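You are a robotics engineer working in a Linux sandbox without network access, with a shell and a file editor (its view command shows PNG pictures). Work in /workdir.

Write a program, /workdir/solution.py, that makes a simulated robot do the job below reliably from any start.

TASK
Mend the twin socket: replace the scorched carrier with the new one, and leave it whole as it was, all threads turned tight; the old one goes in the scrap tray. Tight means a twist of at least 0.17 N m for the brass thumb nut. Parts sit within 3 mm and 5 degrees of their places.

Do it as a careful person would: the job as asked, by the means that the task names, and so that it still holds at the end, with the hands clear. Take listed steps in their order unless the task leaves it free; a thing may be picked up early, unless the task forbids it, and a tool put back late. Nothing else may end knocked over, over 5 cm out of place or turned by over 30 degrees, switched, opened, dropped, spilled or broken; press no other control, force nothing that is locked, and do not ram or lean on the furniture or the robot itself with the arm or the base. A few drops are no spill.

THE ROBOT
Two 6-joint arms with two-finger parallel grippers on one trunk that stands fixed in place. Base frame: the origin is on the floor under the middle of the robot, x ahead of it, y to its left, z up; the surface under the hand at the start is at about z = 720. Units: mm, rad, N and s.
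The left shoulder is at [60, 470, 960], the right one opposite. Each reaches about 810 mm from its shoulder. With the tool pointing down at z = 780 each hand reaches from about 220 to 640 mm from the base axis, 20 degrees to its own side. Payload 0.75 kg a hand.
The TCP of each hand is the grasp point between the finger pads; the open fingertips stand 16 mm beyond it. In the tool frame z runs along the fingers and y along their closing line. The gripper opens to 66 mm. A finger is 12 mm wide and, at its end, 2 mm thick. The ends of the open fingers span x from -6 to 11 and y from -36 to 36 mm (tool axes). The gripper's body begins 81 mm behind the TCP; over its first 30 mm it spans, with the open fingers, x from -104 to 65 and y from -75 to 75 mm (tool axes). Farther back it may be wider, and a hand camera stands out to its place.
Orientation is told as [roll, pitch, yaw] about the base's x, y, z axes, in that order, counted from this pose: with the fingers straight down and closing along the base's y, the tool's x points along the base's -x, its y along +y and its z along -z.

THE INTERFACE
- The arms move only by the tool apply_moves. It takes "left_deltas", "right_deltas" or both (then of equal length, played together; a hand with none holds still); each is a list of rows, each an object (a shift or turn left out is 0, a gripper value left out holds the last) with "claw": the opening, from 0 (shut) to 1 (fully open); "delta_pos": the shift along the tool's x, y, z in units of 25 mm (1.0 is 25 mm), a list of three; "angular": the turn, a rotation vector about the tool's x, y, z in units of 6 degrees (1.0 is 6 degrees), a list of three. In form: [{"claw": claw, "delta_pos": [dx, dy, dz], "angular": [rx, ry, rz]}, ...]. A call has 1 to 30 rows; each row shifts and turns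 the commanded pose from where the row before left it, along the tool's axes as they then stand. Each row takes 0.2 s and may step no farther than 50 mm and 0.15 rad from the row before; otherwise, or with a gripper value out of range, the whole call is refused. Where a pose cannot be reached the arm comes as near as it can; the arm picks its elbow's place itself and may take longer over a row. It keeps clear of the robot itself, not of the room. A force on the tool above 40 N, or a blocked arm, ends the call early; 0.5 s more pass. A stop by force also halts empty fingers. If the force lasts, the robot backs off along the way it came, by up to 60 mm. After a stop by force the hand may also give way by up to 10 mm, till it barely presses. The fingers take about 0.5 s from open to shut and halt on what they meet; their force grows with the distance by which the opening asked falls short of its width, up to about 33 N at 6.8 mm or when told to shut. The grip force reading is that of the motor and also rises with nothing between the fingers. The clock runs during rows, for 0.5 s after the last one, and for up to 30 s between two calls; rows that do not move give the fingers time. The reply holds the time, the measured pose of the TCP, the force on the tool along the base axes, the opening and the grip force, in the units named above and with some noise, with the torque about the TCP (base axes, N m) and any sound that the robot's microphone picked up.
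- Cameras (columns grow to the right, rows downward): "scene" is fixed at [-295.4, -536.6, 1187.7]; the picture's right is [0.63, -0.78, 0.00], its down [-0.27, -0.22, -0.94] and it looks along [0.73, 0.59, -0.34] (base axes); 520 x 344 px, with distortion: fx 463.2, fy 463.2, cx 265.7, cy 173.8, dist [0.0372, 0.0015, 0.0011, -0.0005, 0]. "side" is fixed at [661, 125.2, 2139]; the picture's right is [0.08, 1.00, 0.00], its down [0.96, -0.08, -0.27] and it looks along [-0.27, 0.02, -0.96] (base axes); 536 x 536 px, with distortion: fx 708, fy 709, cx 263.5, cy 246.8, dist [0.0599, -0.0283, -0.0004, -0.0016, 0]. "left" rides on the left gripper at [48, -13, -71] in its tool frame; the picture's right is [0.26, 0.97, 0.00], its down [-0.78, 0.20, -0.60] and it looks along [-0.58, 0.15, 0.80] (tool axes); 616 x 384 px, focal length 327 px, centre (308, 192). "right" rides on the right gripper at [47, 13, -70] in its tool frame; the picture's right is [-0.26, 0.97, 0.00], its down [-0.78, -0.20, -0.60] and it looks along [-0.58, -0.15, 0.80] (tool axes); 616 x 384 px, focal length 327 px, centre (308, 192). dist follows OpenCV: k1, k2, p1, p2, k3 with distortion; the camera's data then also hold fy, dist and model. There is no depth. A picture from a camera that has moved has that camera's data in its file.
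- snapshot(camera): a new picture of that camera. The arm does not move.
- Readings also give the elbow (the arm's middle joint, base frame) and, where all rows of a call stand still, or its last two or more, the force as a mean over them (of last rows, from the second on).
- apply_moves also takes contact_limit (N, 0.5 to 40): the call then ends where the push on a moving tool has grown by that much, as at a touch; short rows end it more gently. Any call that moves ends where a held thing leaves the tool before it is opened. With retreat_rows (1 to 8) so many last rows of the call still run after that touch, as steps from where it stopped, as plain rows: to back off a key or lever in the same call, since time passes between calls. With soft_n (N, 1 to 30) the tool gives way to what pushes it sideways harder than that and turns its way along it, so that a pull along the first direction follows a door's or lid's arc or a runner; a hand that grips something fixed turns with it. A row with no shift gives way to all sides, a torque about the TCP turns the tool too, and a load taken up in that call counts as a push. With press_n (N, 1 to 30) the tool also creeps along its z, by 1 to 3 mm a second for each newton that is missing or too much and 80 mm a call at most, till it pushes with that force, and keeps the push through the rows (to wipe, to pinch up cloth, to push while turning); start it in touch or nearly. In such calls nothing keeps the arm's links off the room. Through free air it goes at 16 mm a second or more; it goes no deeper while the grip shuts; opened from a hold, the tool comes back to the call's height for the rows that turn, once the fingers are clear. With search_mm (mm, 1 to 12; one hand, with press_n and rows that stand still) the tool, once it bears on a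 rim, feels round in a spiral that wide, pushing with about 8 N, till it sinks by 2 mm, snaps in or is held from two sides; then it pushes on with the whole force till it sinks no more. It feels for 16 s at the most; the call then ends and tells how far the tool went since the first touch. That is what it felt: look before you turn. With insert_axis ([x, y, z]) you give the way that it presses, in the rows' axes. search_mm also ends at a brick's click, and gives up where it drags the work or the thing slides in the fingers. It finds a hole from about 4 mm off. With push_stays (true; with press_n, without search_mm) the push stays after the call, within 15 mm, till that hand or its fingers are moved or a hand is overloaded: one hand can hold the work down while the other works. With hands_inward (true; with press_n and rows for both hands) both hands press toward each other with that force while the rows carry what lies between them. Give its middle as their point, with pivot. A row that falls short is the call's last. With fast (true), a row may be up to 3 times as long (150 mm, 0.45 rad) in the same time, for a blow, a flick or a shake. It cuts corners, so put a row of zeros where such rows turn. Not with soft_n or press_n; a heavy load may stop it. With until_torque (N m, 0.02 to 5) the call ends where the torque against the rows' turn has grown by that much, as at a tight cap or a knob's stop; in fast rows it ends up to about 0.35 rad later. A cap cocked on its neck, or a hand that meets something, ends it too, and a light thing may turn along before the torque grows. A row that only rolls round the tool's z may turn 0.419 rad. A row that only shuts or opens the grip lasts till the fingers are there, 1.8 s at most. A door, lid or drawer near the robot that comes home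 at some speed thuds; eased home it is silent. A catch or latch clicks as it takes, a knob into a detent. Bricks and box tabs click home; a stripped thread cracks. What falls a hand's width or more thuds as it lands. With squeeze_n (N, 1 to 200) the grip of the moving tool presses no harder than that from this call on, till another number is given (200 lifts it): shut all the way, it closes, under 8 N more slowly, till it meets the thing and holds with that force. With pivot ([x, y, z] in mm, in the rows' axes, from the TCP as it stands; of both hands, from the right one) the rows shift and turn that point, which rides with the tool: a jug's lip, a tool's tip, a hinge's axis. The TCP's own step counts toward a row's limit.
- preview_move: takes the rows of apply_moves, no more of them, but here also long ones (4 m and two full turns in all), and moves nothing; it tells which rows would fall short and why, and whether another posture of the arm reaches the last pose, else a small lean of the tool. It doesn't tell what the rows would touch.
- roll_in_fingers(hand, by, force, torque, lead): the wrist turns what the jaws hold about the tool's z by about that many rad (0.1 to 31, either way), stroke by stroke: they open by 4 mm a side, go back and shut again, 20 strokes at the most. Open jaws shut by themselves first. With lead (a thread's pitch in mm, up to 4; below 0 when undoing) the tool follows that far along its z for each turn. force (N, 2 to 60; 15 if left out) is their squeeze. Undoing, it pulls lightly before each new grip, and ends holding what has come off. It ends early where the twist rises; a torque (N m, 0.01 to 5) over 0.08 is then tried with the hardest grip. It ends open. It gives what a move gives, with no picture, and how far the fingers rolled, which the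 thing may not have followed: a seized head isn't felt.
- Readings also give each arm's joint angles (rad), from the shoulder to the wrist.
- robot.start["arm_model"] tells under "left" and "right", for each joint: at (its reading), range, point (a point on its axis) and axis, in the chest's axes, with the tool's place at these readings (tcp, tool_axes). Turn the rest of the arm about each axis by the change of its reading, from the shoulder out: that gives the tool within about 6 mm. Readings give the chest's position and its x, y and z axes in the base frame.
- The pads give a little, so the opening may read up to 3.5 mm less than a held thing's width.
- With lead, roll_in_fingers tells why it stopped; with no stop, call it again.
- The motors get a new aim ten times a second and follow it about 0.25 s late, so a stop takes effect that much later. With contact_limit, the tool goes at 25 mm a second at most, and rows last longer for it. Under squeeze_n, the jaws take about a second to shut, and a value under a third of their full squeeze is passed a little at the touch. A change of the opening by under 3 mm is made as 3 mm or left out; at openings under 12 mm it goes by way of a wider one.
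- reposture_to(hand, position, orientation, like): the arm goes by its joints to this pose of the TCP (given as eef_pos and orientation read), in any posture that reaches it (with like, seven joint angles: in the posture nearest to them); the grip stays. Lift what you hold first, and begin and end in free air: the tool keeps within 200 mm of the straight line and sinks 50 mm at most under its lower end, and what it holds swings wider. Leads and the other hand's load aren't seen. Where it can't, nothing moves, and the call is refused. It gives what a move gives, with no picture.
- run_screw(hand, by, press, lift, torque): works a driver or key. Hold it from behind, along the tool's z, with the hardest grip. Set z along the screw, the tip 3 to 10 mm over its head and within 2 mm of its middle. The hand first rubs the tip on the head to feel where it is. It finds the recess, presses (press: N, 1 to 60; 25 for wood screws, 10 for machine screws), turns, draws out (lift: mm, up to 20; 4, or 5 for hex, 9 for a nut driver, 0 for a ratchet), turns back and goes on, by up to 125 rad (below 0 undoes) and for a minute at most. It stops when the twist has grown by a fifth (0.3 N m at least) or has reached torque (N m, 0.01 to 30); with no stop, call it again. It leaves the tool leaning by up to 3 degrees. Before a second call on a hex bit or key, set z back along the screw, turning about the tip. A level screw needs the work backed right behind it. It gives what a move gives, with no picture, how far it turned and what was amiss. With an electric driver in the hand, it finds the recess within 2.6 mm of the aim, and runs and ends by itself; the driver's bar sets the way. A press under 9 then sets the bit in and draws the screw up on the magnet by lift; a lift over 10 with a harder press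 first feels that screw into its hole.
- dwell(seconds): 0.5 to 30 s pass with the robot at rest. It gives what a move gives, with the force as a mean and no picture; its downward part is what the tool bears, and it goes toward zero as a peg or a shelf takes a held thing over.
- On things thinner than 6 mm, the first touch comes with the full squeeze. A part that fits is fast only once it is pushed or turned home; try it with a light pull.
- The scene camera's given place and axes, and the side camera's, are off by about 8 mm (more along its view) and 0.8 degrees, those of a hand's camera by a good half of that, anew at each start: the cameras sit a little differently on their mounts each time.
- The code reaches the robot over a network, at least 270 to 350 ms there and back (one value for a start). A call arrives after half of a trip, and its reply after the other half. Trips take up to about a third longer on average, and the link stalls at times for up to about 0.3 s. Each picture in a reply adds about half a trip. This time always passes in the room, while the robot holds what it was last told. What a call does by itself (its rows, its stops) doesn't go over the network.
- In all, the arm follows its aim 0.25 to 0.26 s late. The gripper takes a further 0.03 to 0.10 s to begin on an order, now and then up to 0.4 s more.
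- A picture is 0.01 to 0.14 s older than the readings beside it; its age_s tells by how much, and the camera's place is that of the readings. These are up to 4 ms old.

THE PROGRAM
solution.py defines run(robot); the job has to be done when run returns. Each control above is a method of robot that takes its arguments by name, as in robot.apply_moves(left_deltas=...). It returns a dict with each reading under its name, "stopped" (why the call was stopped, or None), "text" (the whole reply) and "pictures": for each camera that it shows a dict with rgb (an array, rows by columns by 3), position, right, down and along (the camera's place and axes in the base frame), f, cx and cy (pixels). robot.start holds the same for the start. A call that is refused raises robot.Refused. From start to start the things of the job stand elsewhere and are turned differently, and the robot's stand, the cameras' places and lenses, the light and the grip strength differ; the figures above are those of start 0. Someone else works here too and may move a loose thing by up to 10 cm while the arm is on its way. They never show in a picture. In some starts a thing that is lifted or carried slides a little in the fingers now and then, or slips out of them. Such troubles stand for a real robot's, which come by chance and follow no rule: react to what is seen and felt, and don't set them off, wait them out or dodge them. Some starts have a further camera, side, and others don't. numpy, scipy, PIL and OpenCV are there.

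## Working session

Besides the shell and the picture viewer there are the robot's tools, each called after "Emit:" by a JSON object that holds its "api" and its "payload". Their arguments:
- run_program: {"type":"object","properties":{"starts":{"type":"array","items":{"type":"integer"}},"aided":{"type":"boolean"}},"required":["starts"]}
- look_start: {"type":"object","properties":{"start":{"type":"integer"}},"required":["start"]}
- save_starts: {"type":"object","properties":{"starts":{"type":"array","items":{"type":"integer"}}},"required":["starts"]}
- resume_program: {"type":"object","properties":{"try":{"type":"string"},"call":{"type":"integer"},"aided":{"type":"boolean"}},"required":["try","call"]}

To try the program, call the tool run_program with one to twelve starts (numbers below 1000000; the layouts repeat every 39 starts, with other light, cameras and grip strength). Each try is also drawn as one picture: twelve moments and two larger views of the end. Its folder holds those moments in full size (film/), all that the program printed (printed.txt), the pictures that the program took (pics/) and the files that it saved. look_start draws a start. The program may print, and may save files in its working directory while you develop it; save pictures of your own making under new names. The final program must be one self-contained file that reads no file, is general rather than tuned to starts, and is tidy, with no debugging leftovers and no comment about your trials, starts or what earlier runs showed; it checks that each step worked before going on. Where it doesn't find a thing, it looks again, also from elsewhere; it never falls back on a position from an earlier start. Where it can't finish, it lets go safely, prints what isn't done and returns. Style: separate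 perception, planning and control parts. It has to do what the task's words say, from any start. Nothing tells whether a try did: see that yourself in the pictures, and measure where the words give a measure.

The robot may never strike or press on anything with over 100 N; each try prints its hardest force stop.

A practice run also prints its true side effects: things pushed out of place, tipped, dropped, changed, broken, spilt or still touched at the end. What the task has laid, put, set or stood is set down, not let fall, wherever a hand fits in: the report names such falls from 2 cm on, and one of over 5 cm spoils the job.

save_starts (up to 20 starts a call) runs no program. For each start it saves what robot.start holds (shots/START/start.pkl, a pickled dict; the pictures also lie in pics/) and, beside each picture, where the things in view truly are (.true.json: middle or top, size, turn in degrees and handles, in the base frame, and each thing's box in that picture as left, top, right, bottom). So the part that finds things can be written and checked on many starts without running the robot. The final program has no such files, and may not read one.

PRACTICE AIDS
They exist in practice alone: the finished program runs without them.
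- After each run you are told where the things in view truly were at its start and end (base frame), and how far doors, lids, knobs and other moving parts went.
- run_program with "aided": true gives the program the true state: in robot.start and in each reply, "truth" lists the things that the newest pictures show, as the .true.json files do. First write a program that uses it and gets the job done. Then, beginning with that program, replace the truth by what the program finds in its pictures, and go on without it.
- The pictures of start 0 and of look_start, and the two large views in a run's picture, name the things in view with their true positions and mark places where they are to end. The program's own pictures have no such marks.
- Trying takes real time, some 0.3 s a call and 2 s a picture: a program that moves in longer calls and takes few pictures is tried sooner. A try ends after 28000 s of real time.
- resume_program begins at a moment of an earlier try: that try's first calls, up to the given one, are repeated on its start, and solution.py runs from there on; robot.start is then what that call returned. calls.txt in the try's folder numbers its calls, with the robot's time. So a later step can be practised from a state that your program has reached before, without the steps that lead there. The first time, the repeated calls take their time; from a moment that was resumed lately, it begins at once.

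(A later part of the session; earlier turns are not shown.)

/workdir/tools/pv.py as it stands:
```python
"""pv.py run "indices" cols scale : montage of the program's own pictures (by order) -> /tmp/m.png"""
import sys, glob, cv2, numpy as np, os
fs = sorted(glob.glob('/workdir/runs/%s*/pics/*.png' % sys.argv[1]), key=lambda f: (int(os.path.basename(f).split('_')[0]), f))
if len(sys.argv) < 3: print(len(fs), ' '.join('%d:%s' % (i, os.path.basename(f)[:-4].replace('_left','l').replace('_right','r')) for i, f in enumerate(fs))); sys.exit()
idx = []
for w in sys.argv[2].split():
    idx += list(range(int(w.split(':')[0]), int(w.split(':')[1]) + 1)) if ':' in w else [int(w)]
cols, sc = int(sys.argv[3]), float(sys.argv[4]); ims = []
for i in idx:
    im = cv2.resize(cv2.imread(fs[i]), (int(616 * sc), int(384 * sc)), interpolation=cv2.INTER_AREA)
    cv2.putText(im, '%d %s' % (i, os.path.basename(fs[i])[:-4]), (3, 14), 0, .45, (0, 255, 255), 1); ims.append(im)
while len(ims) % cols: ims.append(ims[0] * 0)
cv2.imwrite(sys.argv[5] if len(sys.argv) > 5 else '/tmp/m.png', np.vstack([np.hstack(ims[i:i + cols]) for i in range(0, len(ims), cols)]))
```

Emit:
{"api": "run_program", "payload": {"starts": [247,248,249,250,251,252,253,254,255,256,257,258], "aided": false}}

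```text
start 247: the program ran to its end; ended at 1856 s after 952 calls; force stops 0; side effects: none; picture: runs/052_start247/film.png
truly, at the start (base frame, mm): socket block middle [508.0, 183.0, 757.0], turned -102.0 degrees; new carrier middle [351.0, 457.0, 734.0], turned 84.0 degrees; socket cover middle [508.0, 183.0, 760.0], turned -102.0 degrees; contact bar middle [499.0, 185.0, 758.0], turned -102.0 degrees; brass thumb nut middle [520.0, 242.0, 786.0], turned -102.0 degrees; brass thumb nut middle [496.0, 124.0, 786.0], turned -102.0 degrees; scrap tray top [339.0, -128.0, 724.0], turned -76.0 degrees; scrap tray middle [339.0, -128.0, 734.0], turned -76.0 degrees; spares board middle [376.0, 409.0, 723.0], turned -110.0 degrees; clothes peg middle [410.0, 30.0, 725.0], turned -85.0 degrees; leaflet middle [725.0, 351.0, 853.0], turned -88.0 degrees; tape drawer middle [403.0, 331.0, 606.0], slid to 0.0 (shut 0.0, open 260.0); tool drawer middle [403.0, -206.0, 606.0], slid to 0.0 (shut 0.0, open 260.0); cream plug of the power strip middle [685.0, -35.0, 743.0], turned -139.0 degrees
truly, at the end (base frame, mm): socket block middle [506.0, 184.0, 757.0], turned -103.0 degrees; new carrier middle [506.0, 184.0, 748.0], turned 77.0 degrees; socket cover middle [506.0, 185.0, 760.0], turned -103.0 degrees; contact bar middle [496.0, 186.0, 758.0], turned -103.0 degrees; contact bar middle [514.0, 181.0, 758.0], turned -103.0 degrees; brass thumb nut middle [519.0, 242.0, 786.0], turned -151.0 degrees; brass thumb nut middle [493.0, 125.0, 786.0], turned -40.0 degrees; scorched carrier middle [343.0, -126.0, 732.0], turned 83.0 degrees; scrap tray top [339.0, -128.0, 724.0], turned -76.0 degrees; spares board middle [376.0, 409.0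, 723.0], turned -110.0 degrees; scrap tray middle [339.0, -128.0, 734.0], turned -76.0 degrees; tape drawer middle [403.0, 331.0, 606.0], slid to 0.0 (shut 0.0, open 260.0)
truly, parts that move: tape drawer slides from 0 (shut) to 260 (open) mm: 0 at the start, 0 to 0 on the way, 0 at the end; tool drawer slides from 0 (shut) to 260 (open) mm: 0 at the start, 0 to 0 on the way, 0 at the end
Trying again: the cover did not go in.

start 248: the program ran to its end; ended at 1547 s after 875 calls; force stops 0; side effects: none; picture: runs/052_start248/film.png
truly, at the start (base frame, mm): socket block middle [537.0, 198.0, 757.0], turned -96.0 degrees; new carrier middle [328.0, 237.0, 734.0], turned -108.0 degrees; socket cover middle [537.0, 198.0, 760.0], turned -96.0 degrees; brass thumb nut middle [543.0, 258.0, 786.0], turned -96.0 degrees; brass thumb nut middle [531.0, 138.0, 786.0], turned -96.0 degrees; scrap tray top [432.0, -217.0, 724.0], turned -55.0 degrees; spares board middle [356.0, 264.0, 723.0], turned -114.0 degrees; clothes peg middle [410.0, -70.0, 725.0], turned -85.0 degrees; scrap tray middle [432.0, -217.0, 734.0], turned -55.0 degrees; leaflet middle [714.0, 295.0, 853.0], turned -91.0 degrees; tape drawer middle [403.0, 231.0, 606.0], slid to 0.0 (shut 0.0, open 260.0)
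truly, at the end (base frame, mm): socket block middle [530.0, 199.0, 757.0], turned -94.0 degrees; new carrier middle [530.0, 199.0, 748.0], turned 86.0 degrees; socket cover middle [531.0, 200.0, 760.0], turned -94.0 degrees; contact bar middle [521.0, 200.0, 758.0], turned -95.0 degrees; contact bar middle [540.0, 198.0, 758.0], turned -95.0 degrees; brass thumb nut middle [535.0, 259.0, 786.0], turned -151.0 degrees; brass thumb nut middle [526.0, 140.0, 786.0], turned -170.0 degrees; scorched carrier middle [427.0, -227.0, 732.0], turned -147.0 degrees; scrap tray top [432.0, -217.0, 724.0], turned -55.0 degrees; spares board middle [356.0, 264.0, 723.0], turned -114.0 degrees; scrap tray middle [432.0, -217.0, 734.0], turned -55.0 degrees; tool drawer middle [403.0, -306.0, 606.0], slid to 0.0 (shut 0.0, open 260.0)
truly, parts that move: tape drawer slides from 0 (shut) to 260 (open) mm: 0 at the start, 0 to 0 on the way, 0 at the end; tool drawer slides from 0 (shut) to 260 (open) mm: 0 at the start, 0 to 0 on the way, 0 at the end

start 249: the program ran to its end; ended at 1424 s after 764 calls; force stops 0; side effects: none; picture: runs/052_start249/film.png
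truly, at the start (base frame, mm): socket block middle [414.0, 113.0, 757.0], turned -87.0 degrees; new carrier middle [251.0, 428.0, 734.0], turned 20.0 degrees; socket cover middle [414.0, 113.0, 760.0], turned -87.0 degrees; contact bar middle [404.0, 112.0, 758.0], turned -87.0 degrees; brass thumb nut middle [411.0, 173.0, 786.0], turned -87.0 degrees; brass thumb nut middle [417.0, 53.0, 786.0], turned -87.0 degrees; scrap tray top [287.0, -134.0, 724.0], turned -124.0 degrees; scrap tray middle [287.0, -134.0, 734.0], turned -124.0 degrees; clothes peg middle [310.0, 30.0, 725.0], turned -85.0 degrees; leaflet middle [661.0, 383.0, 853.0], turned -107.0 degrees; cream plug of the power strip middle [585.0, -35.0, 743.0], turned -139.0 degrees; spares board middle [295.0, 429.0, 723.0], turned -76.0 degrees; tape drawer middle [303.0, 331.0, 606.0], slid to 0.0 (shut 0.0, open 260.0)
truly, at the end (base frame, mm): socket block middle [419.0, 110.0, 757.0], turned -85.0 degrees; new carrier middle [419.0, 110.0, 748.0], turned 95.0 degrees; socket cover middle [419.0, 110.0, 760.0], turned -85.0 degrees; contact bar middle [428.0, 110.0, 758.0], turned -85.0 degrees; brass thumb nut middle [414.0, 170.0, 786.0], turned 123.0 degrees; brass thumb nut middle [424.0, 50.0, 786.0], turned -170.0 degrees; scorched carrier middle [293.0, -134.0, 732.0], turned 57.0 degrees; scrap tray top [287.0, -134.0, 724.0], turned -124.0 degrees; spares board middle [295.0, 429.0, 723.0], turned -76.0 degrees; scrap tray middle [287.0, -134.0, 734.0], turned -124.0 degrees; tape drawer middle [303.0, 331.0, 606.0], slid to 0.0 (shut 0.0, open 260.0); leaflet middle [661.0, 383.0, 853.0], turned -107.0 degrees
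truly, parts that move: tape drawer slides from 0 (shut) to 260 (open) mm: 0 at the start, 0 to 0 on the way, 0 at the end

start 250: the program ran to its end; ended at 875 s after 437 calls; force stops 0; side effects: none; picture: runs/052_start250/film.png
truly, at the start (base frame, mm): socket block middle [474.0, 111.0, 757.0], turned -76.0 degrees; new carrier middle [384.0, 333.0, 734.0], turned -173.0 degrees; socket cover middle [474.0, 111.0, 760.0], turned -76.0 degrees; brass thumb nut middle [459.0, 169.0, 786.0], turned -76.0 degrees; brass thumb nut middle [488.0, 53.0, 786.0], turned -76.0 degrees; scrap tray top [389.0, -244.0, 724.0], turned -110.0 degrees; clothes peg middle [360.0, -20.0, 725.0], turned -85.0 degrees; scrap tray middle [389.0, -244.0, 734.0], turned -110.0 degrees; spares board middle [410.0, 338.0, 723.0], turned -120.0 degrees; cream plug of the power strip middle [635.0, -85.0, 743.0], turned -139.0 degrees
truly, at the end (base frame, mm): socket block middle [450.0, 122.0, 757.0], turned -76.0 degrees; new carrier middle [384.0, 333.0, 734.0], turned -173.0 degrees; socket cover middle [291.0, 302.0, 740.0], turned -78.0 degrees; contact bar middle [295.0, -6.0, 741.0], turned -108.0 degrees; contact bar middle [310.0, -10.0, 738.0], turned -106.0 degrees; brass thumb nut middle [313.0, 181.0, 726.0], turned -73.0 degrees; brass thumb nut middle [325.0, 97.0, 726.0], turned 130.0 degrees; scorched carrier middle [301.0, -8.0, 728.0], turned -107.0 degrees; scrap tray top [389.0, -244.0, 724.0], turned -110.0 degrees; spares board middle [410.0, 338.0, 723.0], turned -120.0 degrees; scrap tray middle [389.0, -244.0, 734.0], turned -110.0 degrees; leaflet middle [673.0, 347.0, 853.0], turned -89.0 degrees
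truly, parts that move: tape drawer slides from 0 (shut) to 260 (open) mm: 0 at the start, 0 to 0 on the way, 0 at the end; tool drawer slides from 0 (shut) to 260 (open) mm: 0 at the start, 0 to 0 on the way, 0 at the end
Trying again: stopped in row 3 (left hand): the held thing left the tool; the commanded pose is now the measured one.
Trying again: the scorched carrier has slipped out.
Trying again: the scorched carrier was not where it had been.
Trying again: the scorched carrier was not where it had been.
Trying again: the scorched carrier was not where it had been.
Trying again: the scorched carrier was not where it had been.
Trying again: the scorched carrier was not where it had been.
Trying again: the scorched carrier was not where it had been.
Trying again: the scorched carrier was not where it had been.
Trying again: the scorched carrier was not where it had been.
Cannot take out the scorched carrier: it did not work after several tries. Not done: take out the scorched carrier; seat the new carrier; move a contact bar; move a contact bar; put the scorched carrier in the tray; put the cover on; screw a thumb nut on; screw a thumb nut on; slide the socket back

start 251: the program ran to its end; ended at 1383 s after 754 calls; force stops 0; side effects: none; picture: runs/052_start251/film.png
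truly, at the start (base frame, mm): socket block middle [354.0, 243.0, 757.0], turned -106.0 degrees; new carrier middle [402.0, 458.0, 732.0], turned 38.0 degrees; socket cover middle [354.0, 243.0, 760.0], turned -106.0 degrees; brass thumb nut middle [371.0, 301.0, 786.0], turned -106.0 degrees; brass thumb nut middle [338.0, 186.0, 786.0], turned -106.0 degrees; scrap tray top [432.0, -79.0, 724.0], turned -98.0 degrees; clothes peg middle [410.0, 80.0, 725.0], turned -85.0 degrees; spares board middle [332.0, 451.0, 723.0], turned -80.0 degrees; scrap tray middle [432.0, -79.0, 734.0], turned -98.0 degrees; leaflet middle [654.0, 413.0, 853.0], turned -101.0 degrees; tool drawer middle [403.0, -156.0, 606.0], slid to 0.0 (shut 0.0, open 260.0); tape drawer middle [403.0, 381.0, 606.0], slid to 0.0 (shut 0.0, open 260.0); cream plug of the power strip middle [685.0, 15.0, 743.0], turned -139.0 degrees
truly, at the end (base frame, mm): socket block middle [362.0, 237.0, 757.0], turned -105.0 degrees; new carrier middle [362.0, 237.0, 748.0], turned 75.0 degrees; socket cover middle [362.0, 237.0, 760.0], turned -105.0 degrees; contact bar middle [352.0, 239.0, 758.0], turned -105.0 degrees; contact bar middle [371.0, 235.0, 758.0], turned -105.0 degrees; brass thumb nut middle [377.0, 295.0, 786.0], turned 170.0 degrees; brass thumb nut middle [347.0, 178.0, 786.0], turned -94.0 degrees; scorched carrier middle [430.0, -82.0, 732.0], turned 173.0 degrees; scrap tray top [432.0, -79.0, 724.0], turned -98.0 degrees; spares board middle [332.0, 451.0, 723.0], turned -80.0 degrees; tape drawer middle [403.0, 381.0, 606.0], slid to 0.0 (shut 0.0, open 260.0); leaflet middle [654.0, 413.0, 853.0], turned -101.0 degrees
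truly, parts that move: tool drawer slides from 0 (shut) to 260 (open) mm: 0 at the start, 0 to 0 on the way, 0 at the end; tape drawer slides from 0 (shut) to 260 (open) mm: 0 at the start, 0 to 0 on the way, 0 at the end

start 252: the program ran to its end; ended at 1401 s after 784 calls; force stops 0; side effects: none; picture: runs/052_start252/film.png
truly, at the start (base frame, mm): socket block middle [489.0, 298.0, 757.0], turned -87.0 degrees; new carrier middle [425.0, 530.0, 732.0], turned -106.0 degrees; socket cover middle [489.0, 298.0, 760.0], turned -87.0 degrees; brass thumb nut middle [486.0, 358.0, 786.0], turned -87.0 degrees; brass thumb nut middle [492.0, 238.0, 786.0], turned -87.0 degrees; scrap tray top [517.0, -93.0, 724.0], turned -108.0 degrees; clothes peg middle [460.0, 130.0, 725.0], turned -85.0 degrees; scrap tray middle [517.0, -93.0, 734.0], turned -108.0 degrees; spares board middle [491.0, 517.0, 723.0], turned -81.0 degrees; tool drawer middle [453.0, -106.0, 606.0], slid to 0.0 (shut 0.0, open 260.0); tape drawer middle [453.0, 431.0, 606.0], slid to 0.0 (shut 0.0, open 260.0)
truly, at the end (base frame, mm): socket block middle [497.0, 296.0, 757.0], turned -87.0 degrees; socket cover middle [497.0, 297.0, 760.0], turned -88.0 degrees; contact bar middle [487.0, 296.0, 758.0], turned -88.0 degrees; contact bar middle [506.0, 297.0, 758.0], turned -88.0 degrees; brass thumb nut middle [494.0, 356.0, 786.0], turned -122.0 degrees; brass thumb nut middle [499.0, 236.0, 786.0], turned 147.0 degrees; scorched carrier middle [520.0, -92.0, 732.0], turned -108.0 degrees; scrap tray top [517.0, -93.0, 724.0], turned -108.0 degrees; spares board middle [492.0, 517.0, 723.0], turned -81.0 degrees; tape drawer middle [453.0, 431.0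, 606.0], slid to 0.0 (shut 0.0, open 260.0); clothes peg middle [460.0, 130.0, 725.0], turned -85.0 degrees
truly, parts that move: tool drawer slides from 0 (shut) to 260 (open) mm: 0 at the start, 0 to 0 on the way, 0 at the end; tape drawer slides from 0 (shut) to 260 (open) mm: 0 at the start, 0 to 0 on the way, 0 at the end
Trying again: the new carrier is not right in its seat.
Trying again: the thumb nut was not where it had been.

start 253: the program ran to its end; ended at 1562 s after 838 calls; force stops 0; side effects: none; picture: runs/052_start253/film.png
truly, at the start (base frame, mm): socket block middle [579.0, 228.0, 757.0], turned -72.0 degrees; new carrier middle [373.0, 358.0, 734.0], turned -3.0 degrees; socket cover middle [579.0, 228.0, 760.0], turned -72.0 degrees; brass thumb nut middle [560.0, 285.0, 786.0], turned -72.0 degrees; brass thumb nut middle [598.0, 171.0, 786.0], turned -72.0 degrees; scrap tray top [371.0, -29.0, 724.0], turned -89.0 degrees; spares board middle [403.0, 398.0, 723.0], turned -55.0 degrees; scrap tray middle [371.0, -29.0, 734.0], turned -89.0 degrees; clothes peg middle [460.0, 80.0, 725.0], turned -85.0 degrees; tape drawer middle [453.0, 381.0, 606.0], slid to 0.0 (shut 0.0, open 260.0)
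truly, at the end (base frame, mm): socket block middle [580.0, 224.0, 757.0], turned -71.0 degrees; new carrier middle [580.0, 225.0, 748.0], turned 109.0 degrees; socket cover middle [581.0, 226.0, 760.0], turned -71.0 degrees; contact bar middle [571.0, 221.0, 758.0], turned -71.0 degrees; contact bar middle [589.0, 227.0, 758.0], turned -71.0 degrees; brass thumb nut middle [560.0, 281.0, 786.0], turned 63.0 degrees; brass thumb nut middle [600.0, 168.0, 786.0], turned 20.0 degrees; scorched carrier middle [382.0, -35.0, 732.0], turned -87.0 degrees; scrap tray top [371.0, -29.0, 724.0], turned -89.0 degrees; spares board middle [403.0, 398.0, 723.0], turned -55.0 degrees; tape drawer middle [453.0, 381.0, 606.0], slid to 0.0 (shut 0.0, open 260.0)
truly, parts that move: tape drawer slides from 0 (shut) to 260 (open) mm: 0 at the start, 0 to 0 on the way, 0 at the end; tool drawer slides from 0 (shut) to 260 (open) mm: 0 at the start, 0 to 0 on the way, 0 at the end
Trying again: stopped in row 6 (left hand): the held thing left the tool; the commanded pose is now the measured one.
Trying again: the new carrier has slipped out.

start 254: the program ran to its end; ended at 1857 s after 963 calls; force stops 0; side effects: none; picture: runs/052_start254/film.png
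truly, at the start (base frame, mm): socket block middle [429.0, -10.0, 757.0], turned -81.0 degrees; new carrier middle [278.0, 311.0, 734.0], turned -153.0 degrees; socket cover middle [429.0, -10.0, 760.0], turned -81.0 degrees; contact bar middle [438.0, -9.0, 758.0], turned -81.0 degrees; brass thumb nut middle [420.0, 49.0, 786.0], turned -81.0 degrees; brass thumb nut middle [438.0, -70.0, 786.0], turned -81.0 degrees; scrap tray top [270.0, -120.0, 724.0], turned -94.0 degrees; scrap tray middle [270.0, -120.0, 734.0], turned -94.0 degrees; clothes peg middle [310.0, 30.0, 725.0], turned -85.0 degrees; cream plug of the power strip middle [585.0, -35.0, 743.0], turned -139.0 degrees; spares board middle [230.0, 362.0, 723.0], turned -75.0 degrees; leaflet middle [648.0, 389.0, 853.0], turned -101.0 degrees; tool drawer middle [303.0, -206.0, 606.0], slid to 0.0 (shut 0.0, open 260.0); tape drawer middle [303.0, 331.0, 606.0], slid to 0.0 (shut 0.0, open 260.0)
truly, at the end (base frame, mm): socket block middle [430.0, -9.0, 757.0], turned -79.0 degrees; new carrier middle [430.0, -9.0, 748.0], turned -79.0 degrees; socket cover middle [430.0, -8.0, 760.0], turned -79.0 degrees; contact bar middle [421.0, -11.0, 758.0], turned -78.0 degrees; contact bar middle [439.0, -8.0, 758.0], turned -78.0 degrees; brass thumb nut middle [418.0, 50.0, 786.0], turned 96.0 degrees; brass thumb nut middle [441.0, -67.0, 786.0], turned -117.0 degrees; scrap tray top [270.0, -120.0, 724.0], turned -94.0 degrees; spares board middle [230.0, 362.0, 723.0], turned -75.0 degrees; tape drawer middle [303.0, 331.0, 606.0], slid to 0.0 (shut 0.0, open 260.0); scrap tray middle [270.0, -120.0, 734.0], turned -94.0 degrees; leaflet middle [648.0, 389.0, 853.0], turned -101.0 degrees
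truly, parts that move: tool drawer slides from 0 (shut) to 260 (open) mm: 0 at the start, 0 to 0 on the way, 0 at the end; tape drawer slides from 0 (shut) to 260 (open) mm: 0 at the start, 0 to 0 on the way, 0 at the end
Trying again: the cover did not go in.

start 255: the program ran to its end; ended at 1473 s after 803 calls; force stops 0; side effects: none; picture: runs/052_start255/film.png
truly, at the start (base frame, mm): socket block middle [416.0, 135.0, 757.0], turned -99.0 degrees; new carrier middle [245.0, 391.0, 733.0], turned -135.0 degrees; socket cover middle [416.0, 135.0, 760.0], turned -99.0 degrees; contact bar middle [406.0, 137.0, 758.0], turned -99.0 degrees; contact bar middle [425.0, 134.0, 758.0], turned -99.0 degrees; brass thumb nut middle [426.0, 195.0, 786.0], turned -99.0 degrees; brass thumb nut middle [406.0, 76.0, 786.0], turned -99.0 degrees; scrap tray top [341.0, -233.0, 724.0], turned -84.0 degrees; clothes peg middle [310.0, -20.0, 725.0], turned -85.0 degrees; scrap tray middle [341.0, -233.0, 734.0], turned -84.0 degrees; spares board middle [257.0, 314.0, 723.0], turned -108.0 degrees; leaflet middle [598.0, 330.0, 853.0], turned -91.0 degrees; cream plug of the power strip middle [585.0, -85.0, 743.0], turned -139.0 degrees; tool drawer middle [303.0, -256.0, 606.0], slid to 0.0 (shut 0.0, open 260.0)
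truly, at the end (base frame, mm): socket block middle [419.0, 129.0, 757.0], turned -98.0 degrees; new carrier middle [419.0, 129.0, 748.0], turned -98.0 degrees; socket cover middle [419.0, 130.0, 760.0], turned -98.0 degrees; contact bar middle [409.0, 130.0, 758.0], turned -99.0 degrees; contact bar middle [428.0, 128.0, 758.0], turned -99.0 degrees; brass thumb nut middle [428.0, 189.0, 786.0], turned -133.0 degrees; brass thumb nut middle [411.0, 70.0, 786.0], turned 138.0 degrees; scorched carrier middle [344.0, -230.0, 732.0], turned -104.0 degrees; scrap tray top [341.0, -233.0, 724.0], turned -84.0 degrees; spares board middle [257.0, 314.0, 723.0], turned -108.0 degrees; scrap tray middle [341.0, -233.0, 734.0], turned -84.0 degrees; leaflet middle [598.0, 330.0, 853.0], turned -91.0 degrees; tool drawer middle [303.0, -256.0, 606.0], slid to 0.0 (shut 0.0, open 260.0)
truly, parts that move: tool drawer slides from 0 (shut) to 260 (open) mm: 0 at the start, 0 to 0 on the way, 0 at the end; tape drawer slides from 0 (shut) to 260 (open) mm: 0 at the start, 0 to 0 on the way, 0 at the end
Trying again: the contact bar is not right in its seat.

start 256: the program ran to its end; ended at 1358 s after 754 calls; force stops 0; side effects: none; picture: runs/052_start256/film.png
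truly, at the start (base frame, mm): socket block middle [390.0, 81.0, 757.0], turned -92.0 degrees; new carrier middle [336.0, 438.0, 733.0], turned 121.0 degrees; socket cover middle [390.0, 81.0, 760.0], turned -92.0 degrees; contact bar middle [380.0, 81.0, 758.0], turned -92.0 degrees; contact bar middle [399.0, 80.0, 758.0], turned -92.0 degrees; brass thumb nut middle [391.0, 141.0, 786.0], turned -92.0 degrees; brass thumb nut middle [388.0, 21.0, 786.0], turned -92.0 degrees; scrap tray top [245.0, -53.0, 724.0], turned -86.0 degrees; scrap tray middle [245.0, -53.0, 734.0], turned -86.0 degrees; clothes peg middle [310.0, 80.0, 725.0], turned -85.0 degrees; cream plug of the power strip middle [585.0, 15.0, 743.0], turned -139.0 degrees; spares board middle [272.0, 457.0, 723.0], turned -74.0 degrees; leaflet middle [614.0, 436.0, 853.0], turned -102.0 degrees; tape drawer middle [303.0, 381.0, 606.0], slid to 0.0 (shut 0.0, open 260.0)
truly, at the end (base frame, mm): socket block middle [399.0, 73.0, 757.0], turned -92.0 degrees; new carrier middle [398.0, 73.0, 748.0], turned 88.0 degrees; socket cover middle [399.0, 73.0, 760.0], turned -92.0 degrees; contact bar middle [388.0, 73.0, 758.0], turned -92.0 degrees; contact bar middle [407.0, 72.0, 758.0], turned -92.0 degrees; brass thumb nut middle [401.0, 133.0, 786.0], turned -168.0 degrees; brass thumb nut middle [397.0, 14.0, 786.0], turned -131.0 degrees; scorched carrier middle [255.0, -62.0, 732.0], turned 2.0 degrees; scrap tray top [245.0, -53.0, 724.0], turned -86.0 degrees; spares board middle [272.0, 457.0, 723.0], turned -74.0 degrees; leaflet middle [614.0, 436.0, 853.0], turned -102.0 degrees; tape drawer middle [303.0, 381.0, 606.0], slid to 0.0 (shut 0.0, open 260.0); clothes peg middle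 [310.0, 80.0, 725.0], turned -85.0 degrees
truly, parts that move: tape drawer slides from 0 (shut) to 260 (open) mm: 0 at the start, 0 to 0 on the way, 0 at the end; tool drawer slides from 0 (shut) to 260 (open) mm: 0 at the start, 0 to 0 on the way, 0 at the end
Trying again: stopped in row 5 (left hand): the held thing left the tool; the commanded pose is now the measured one.
Trying again: the scorched carrier has slipped out.

start 257: the program ran to its end; ended at 1730 s after 933 calls; force stops 0; side effects: none; picture: runs/052_start257/film.png
truly, at the start (base frame, mm): socket block middle [446.0, 40.0, 757.0], turned -84.0 degrees; new carrier middle [270.0, 256.0, 728.0], turned 25.0 degrees; socket cover middle [446.0, 40.0, 760.0], turned -84.0 degrees; brass thumb nut middle [440.0, 100.0, 786.0], turned -84.0 degrees; brass thumb nut middle [452.0, -19.0, 786.0], turned -84.0 degrees; scrap tray top [358.0, -189.0, 724.0], turned -56.0 degrees; scrap tray middle [358.0, -189.0, 734.0], turned -56.0 degrees; clothes peg middle [360.0, -20.0, 725.0], turned -85.0 degrees; spares board middle [353.0, 308.0, 723.0], turned -85.0 degrees; cream plug of the power strip middle [635.0, -85.0, 743.0], turned -139.0 degrees; tool drawer middle [353.0, -256.0, 606.0], slid to 0.0 (shut 0.0, open 260.0)
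truly, at the end (base frame, mm): socket block middle [441.0, 30.0, 757.0], turned -85.0 degrees; new carrier middle [440.0, 30.0, 748.0], turned 95.0 degrees; socket cover middle [441.0, 29.0, 760.0], turned -85.0 degrees; contact bar middle [431.0, 28.0, 758.0], turned -85.0 degrees; contact bar middle [450.0, 31.0, 758.0], turned -84.0 degrees; brass thumb nut middle [436.0, 89.0, 786.0], turned 137.0 degrees; brass thumb nut middle [446.0, -30.0, 786.0], turned 14.0 degrees; scorched carrier middle [364.0, -180.0, 732.0], turned -34.0 degrees; scrap tray top [358.0, -189.0, 724.0], turned -56.0 degrees; spares board middle [353.0, 308.0, 723.0], turned -85.0 degrees; scrap tray middle [358.0, -189.0, 734.0], turned -56.0 degrees; tape drawer middle [353.0, 281.0, 606.0], slid to 0.0 (shut 0.0, open 260.0); tool drawer middle [353.0, -256.0, 606.0], slid to 0.0 (shut 0.0, open 260.0); leaflet middle [671.0, 315.0, 853.0], turned -91.0 degrees
truly, parts that move: tool drawer slides from 0 (shut) to 260 (open) mm: 0 at the start, 0 to 0 on the way, 0 at the end; tape drawer slides from 0 (shut) to 260 (open) mm: 0 at the start, 0 to 0 on the way, 0 at the end
Trying again: the new carrier is not right in its seat.

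start 258: the program ran to its end; ended at 1414 s after 749 calls; force stops 0; side effects: none; picture: runs/052_start258/film.png
truly, at the start (base frame, mm): socket block middle [480.0, 143.0, 757.0], turned -77.0 degrees; new carrier middle [358.0, 398.0, 732.0], turned 98.0 degrees; socket cover middle [480.0, 143.0, 760.0], turned -77.0 degrees; contact bar middle [471.0, 141.0, 758.0], turned -77.0 degrees; brass thumb nut middle [466.0, 201.0, 786.0], turned -77.0 degrees; brass thumb nut middle [494.0, 85.0, 786.0], turned -77.0 degrees; scrap tray top [364.0, -114.0, 724.0], turned -56.0 degrees; scrap tray middle [364.0, -114.0, 734.0], turned -56.0 degrees; clothes peg middle [360.0, 130.0, 725.0], turned -85.0 degrees; leaflet middle [578.0, 510.0, 853.0], turned -71.0 degrees; spares board middle [335.0, 480.0, 723.0], turned -89.0 degrees; tool drawer middle [353.0, -106.0, 606.0], slid to 0.0 (shut 0.0, open 260.0)
truly, at the end (base frame, mm): socket block middle [472.0, 155.0, 757.0], turned -75.0 degrees; new carrier middle [472.0, 155.0, 748.0], turned 105.0 degrees; socket cover middle [472.0, 155.0, 760.0], turned -75.0 degrees; contact bar middle [463.0, 153.0, 758.0], turned -76.0 degrees; contact bar middle [481.0, 157.0, 758.0], turned -75.0 degrees; brass thumb nut middle [457.0, 213.0, 786.0], turned 146.0 degrees; brass thumb nut middle [487.0, 97.0, 786.0], turned -115.0 degrees; scorched carrier middle [367.0, -114.0, 732.0], turned 105.0 degrees; scrap tray top [364.0, -114.0, 724.0], turned -56.0 degrees; spares board middle [336.0, 480.0, 723.0], turned -89.0 degrees; leaflet middle [578.0, 510.0, 853.0], turned -71.0 degrees; tape drawer middle [353.0, 431.0, 606.0], slid to 0.0 (shut 0.0, open 260.0); clothes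 peg middle [360.0, 130.0, 725.0], turned -85.0 degrees; scrap tray middle [364.0, -114.0, 734.0], turned -56.0 degrees
truly, parts that move: tool drawer slides from 0 (shut) to 260 (open) mm: 0 at the start, 0 to 0 on the way, 0 at the end; tape drawer slides from 0 (shut) to 260 (open) mm: 0 at the start, 0 to 0 on the way, 0 at the end
```

View /workdir/runs/052_start254/film.png

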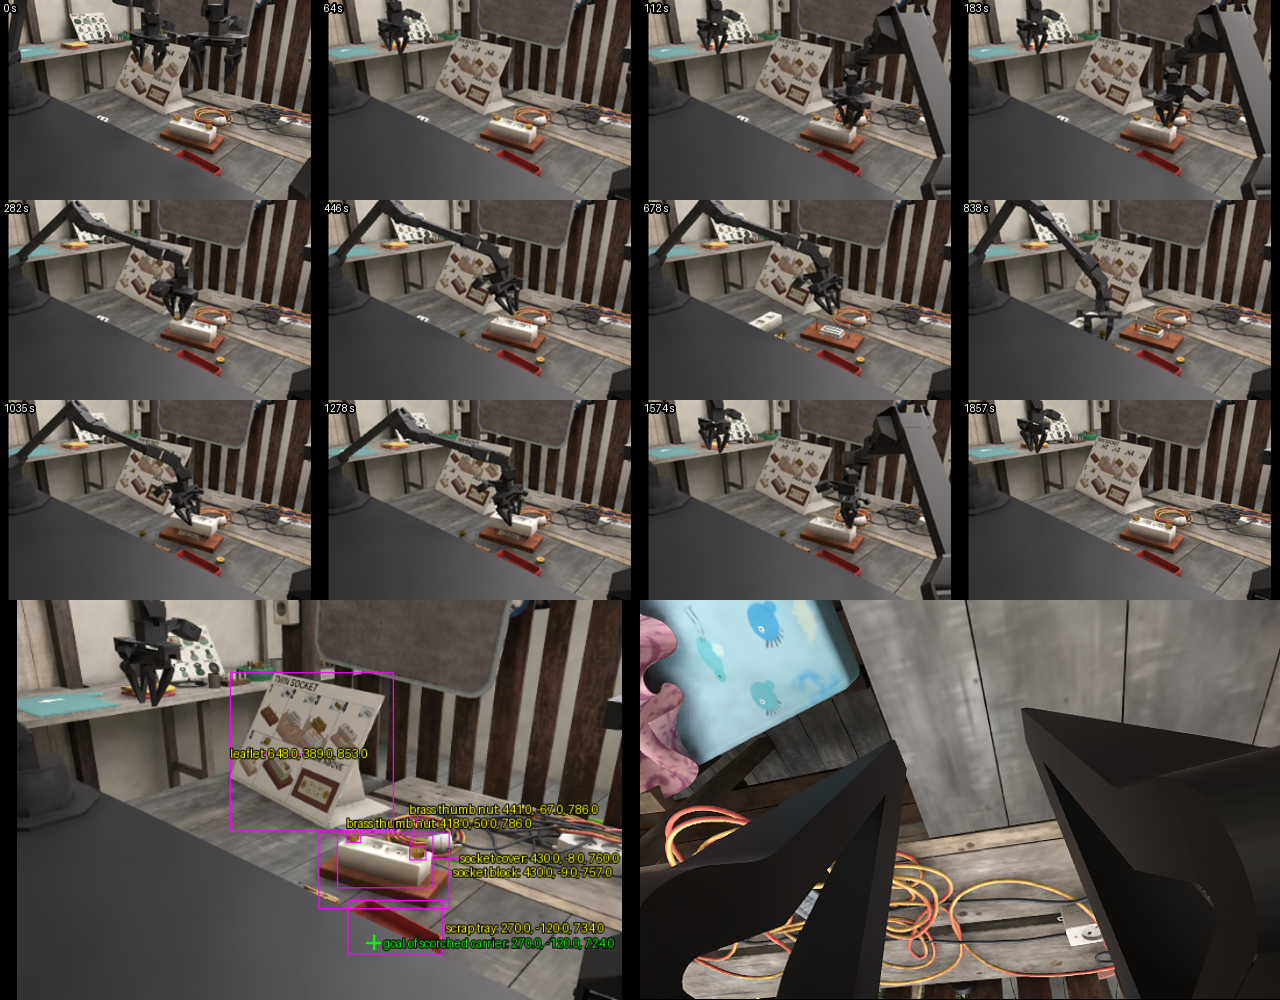

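View /workdir/runs/052_start252/film.png

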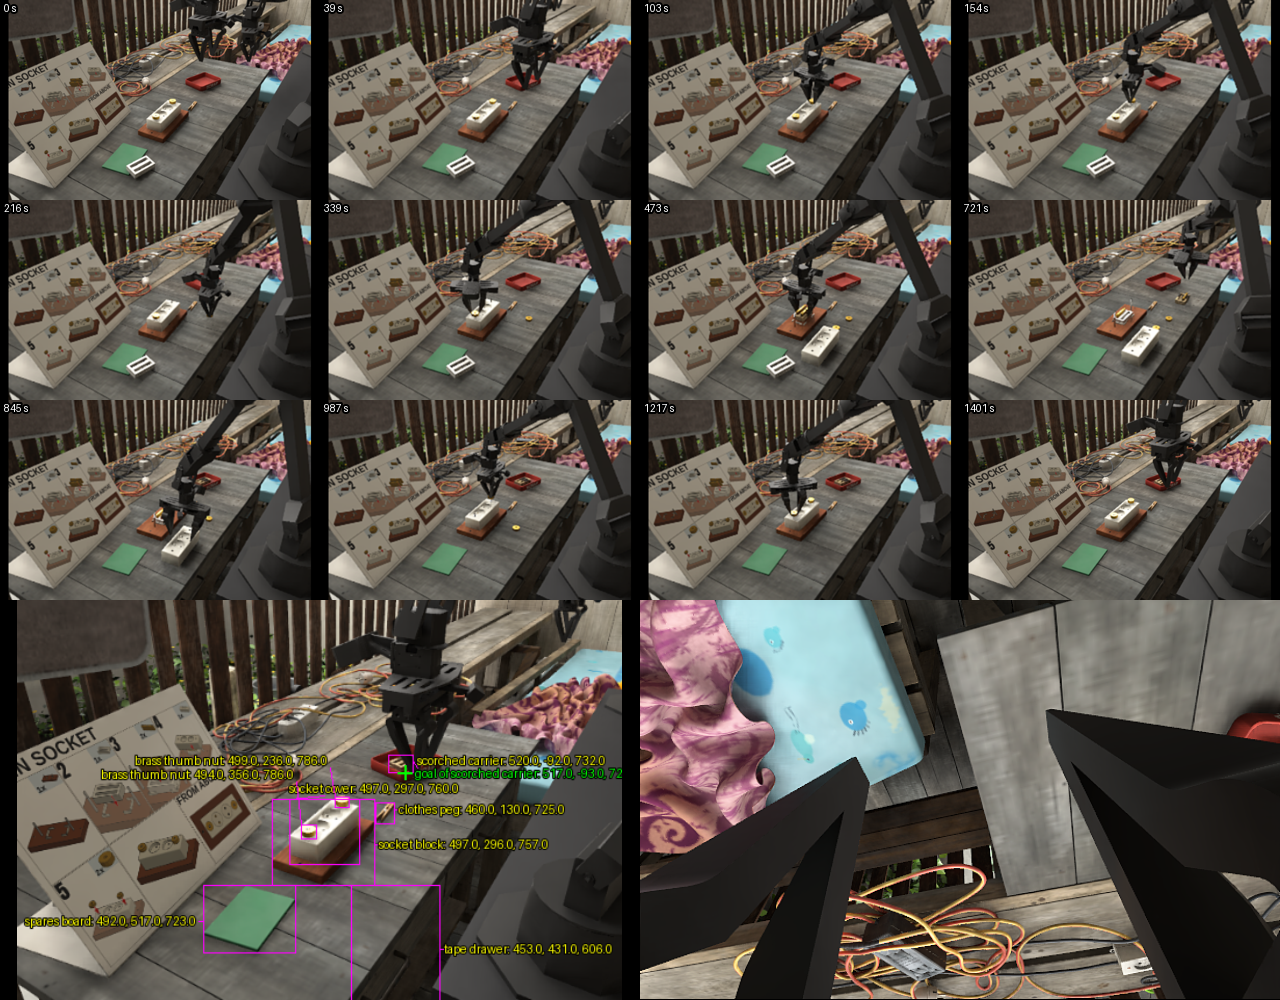

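```bash
cd /workdir; python3 tools/pv.py 052_start250; ls runs/052_start250; cat tools/raw.py
```

```text
70 0:000l 1:000r 2:000_scene 3:000_side 4:008l 5:011l 6:014l 7:016l 8:020r 9:024r 10:027r 11:029r 12:032r 13:038l 14:045l 15:050l 16:069l 17:076l 18:081l 19:092l 20:161l 21:179l 22:183l 23:194l 24:199l 25:203l 26:212l 27:260l 28:272l 29:277l 30:286l 31:291l 32:294l 33:314l 34:320l 35:328l 36:334l 37:337l 38:352l 39:357l 40:361l 41:365l 42:370l 43:374l 44:384l 45:388l 46:393l 47:395l 48:410l 49:416l 50:429l 51:432l 52:435l 53:438l 54:441l 55:443l 56:446l 57:449l 58:454l 59:457l 60:459l 61:462l 62:465l 63:468l 64:471l 65:473l 66:475l 67:478l 68:483r 69:486r
calls.txt
film
film.png
pics
printed.txt
solution.py
"""rebuilds views from a run's own pictures"""
exec(open('tools/ld.py').read())
import json, os, types
from PIL import Image
def picture(run,name):
    d=json.load(open(rundir(run)+'/pics/%s.json'%name));d['rgb']=np.array(Image.open(rundir(run)+'/pics/%s.png'%name).convert('RGB'));return d
def fresh(start):
    return Job(types.SimpleNamespace(start=pickle.load(open('/workdir/shots/%d/start.pkl'%start,'rb'))))
def view(job,run,name,width=66):
    arm=[a for a in job.arms if a.side in name][0];return arm.eye.view(picture(run,name),width)
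```

```bash
cd /workdir && python3 tools/pv.py 052_start254 | head -c 1500; echo; python3 tools/pv.py 052_start250 "42:61" 5 0.5 /tmp/m.png; python3 tools/pv.py 052_start254 "70:89" 5 0.5 /tmp/m2.png
```

```text
104 0:000l 1:000r 2:000_scene 3:000_side 4:008l 5:011l 6:014l 7:016l 8:020r 9:024r 10:027r 11:029r 12:032r 13:039l 14:045r 15:049r 16:061r 17:125r 18:139r 19:143r 20:153r 21:160l 22:167l 23:176l 24:231l 25:248l 26:254l 27:262l 28:268l 29:271l 30:283l 31:288l 32:298l 33:304l 34:306l 35:323l 36:330l 37:338l 38:344l 39:347l 40:356l 41:365l 42:368l 43:372l 44:383l 45:385l 46:399l 47:405l 48:409l 49:420l 50:426l 51:428l 52:440l 53:446l 54:449l 55:457l 56:462l 57:467l 58:476l 59:481l 60:484l 61:495l 62:496l 63:499l 64:511l 65:514l 66:521l 67:532l 68:538l 69:559l 70:579l 71:603l 72:626l 73:644l 74:668l 75:684l 76:702l 77:722l 78:738l 79:769l 80:776r 81:779r 82:788r 83:791r 84:795r 85:802r 86:806r 87:810r 88:815r 89:837r 90:892r 91:901r 92:908l 93:911l 94:924l 95:927l 96:931l 97:945l 98:949l 99:952l 100:957l 101:981l 102:1007l 103:1025l
```

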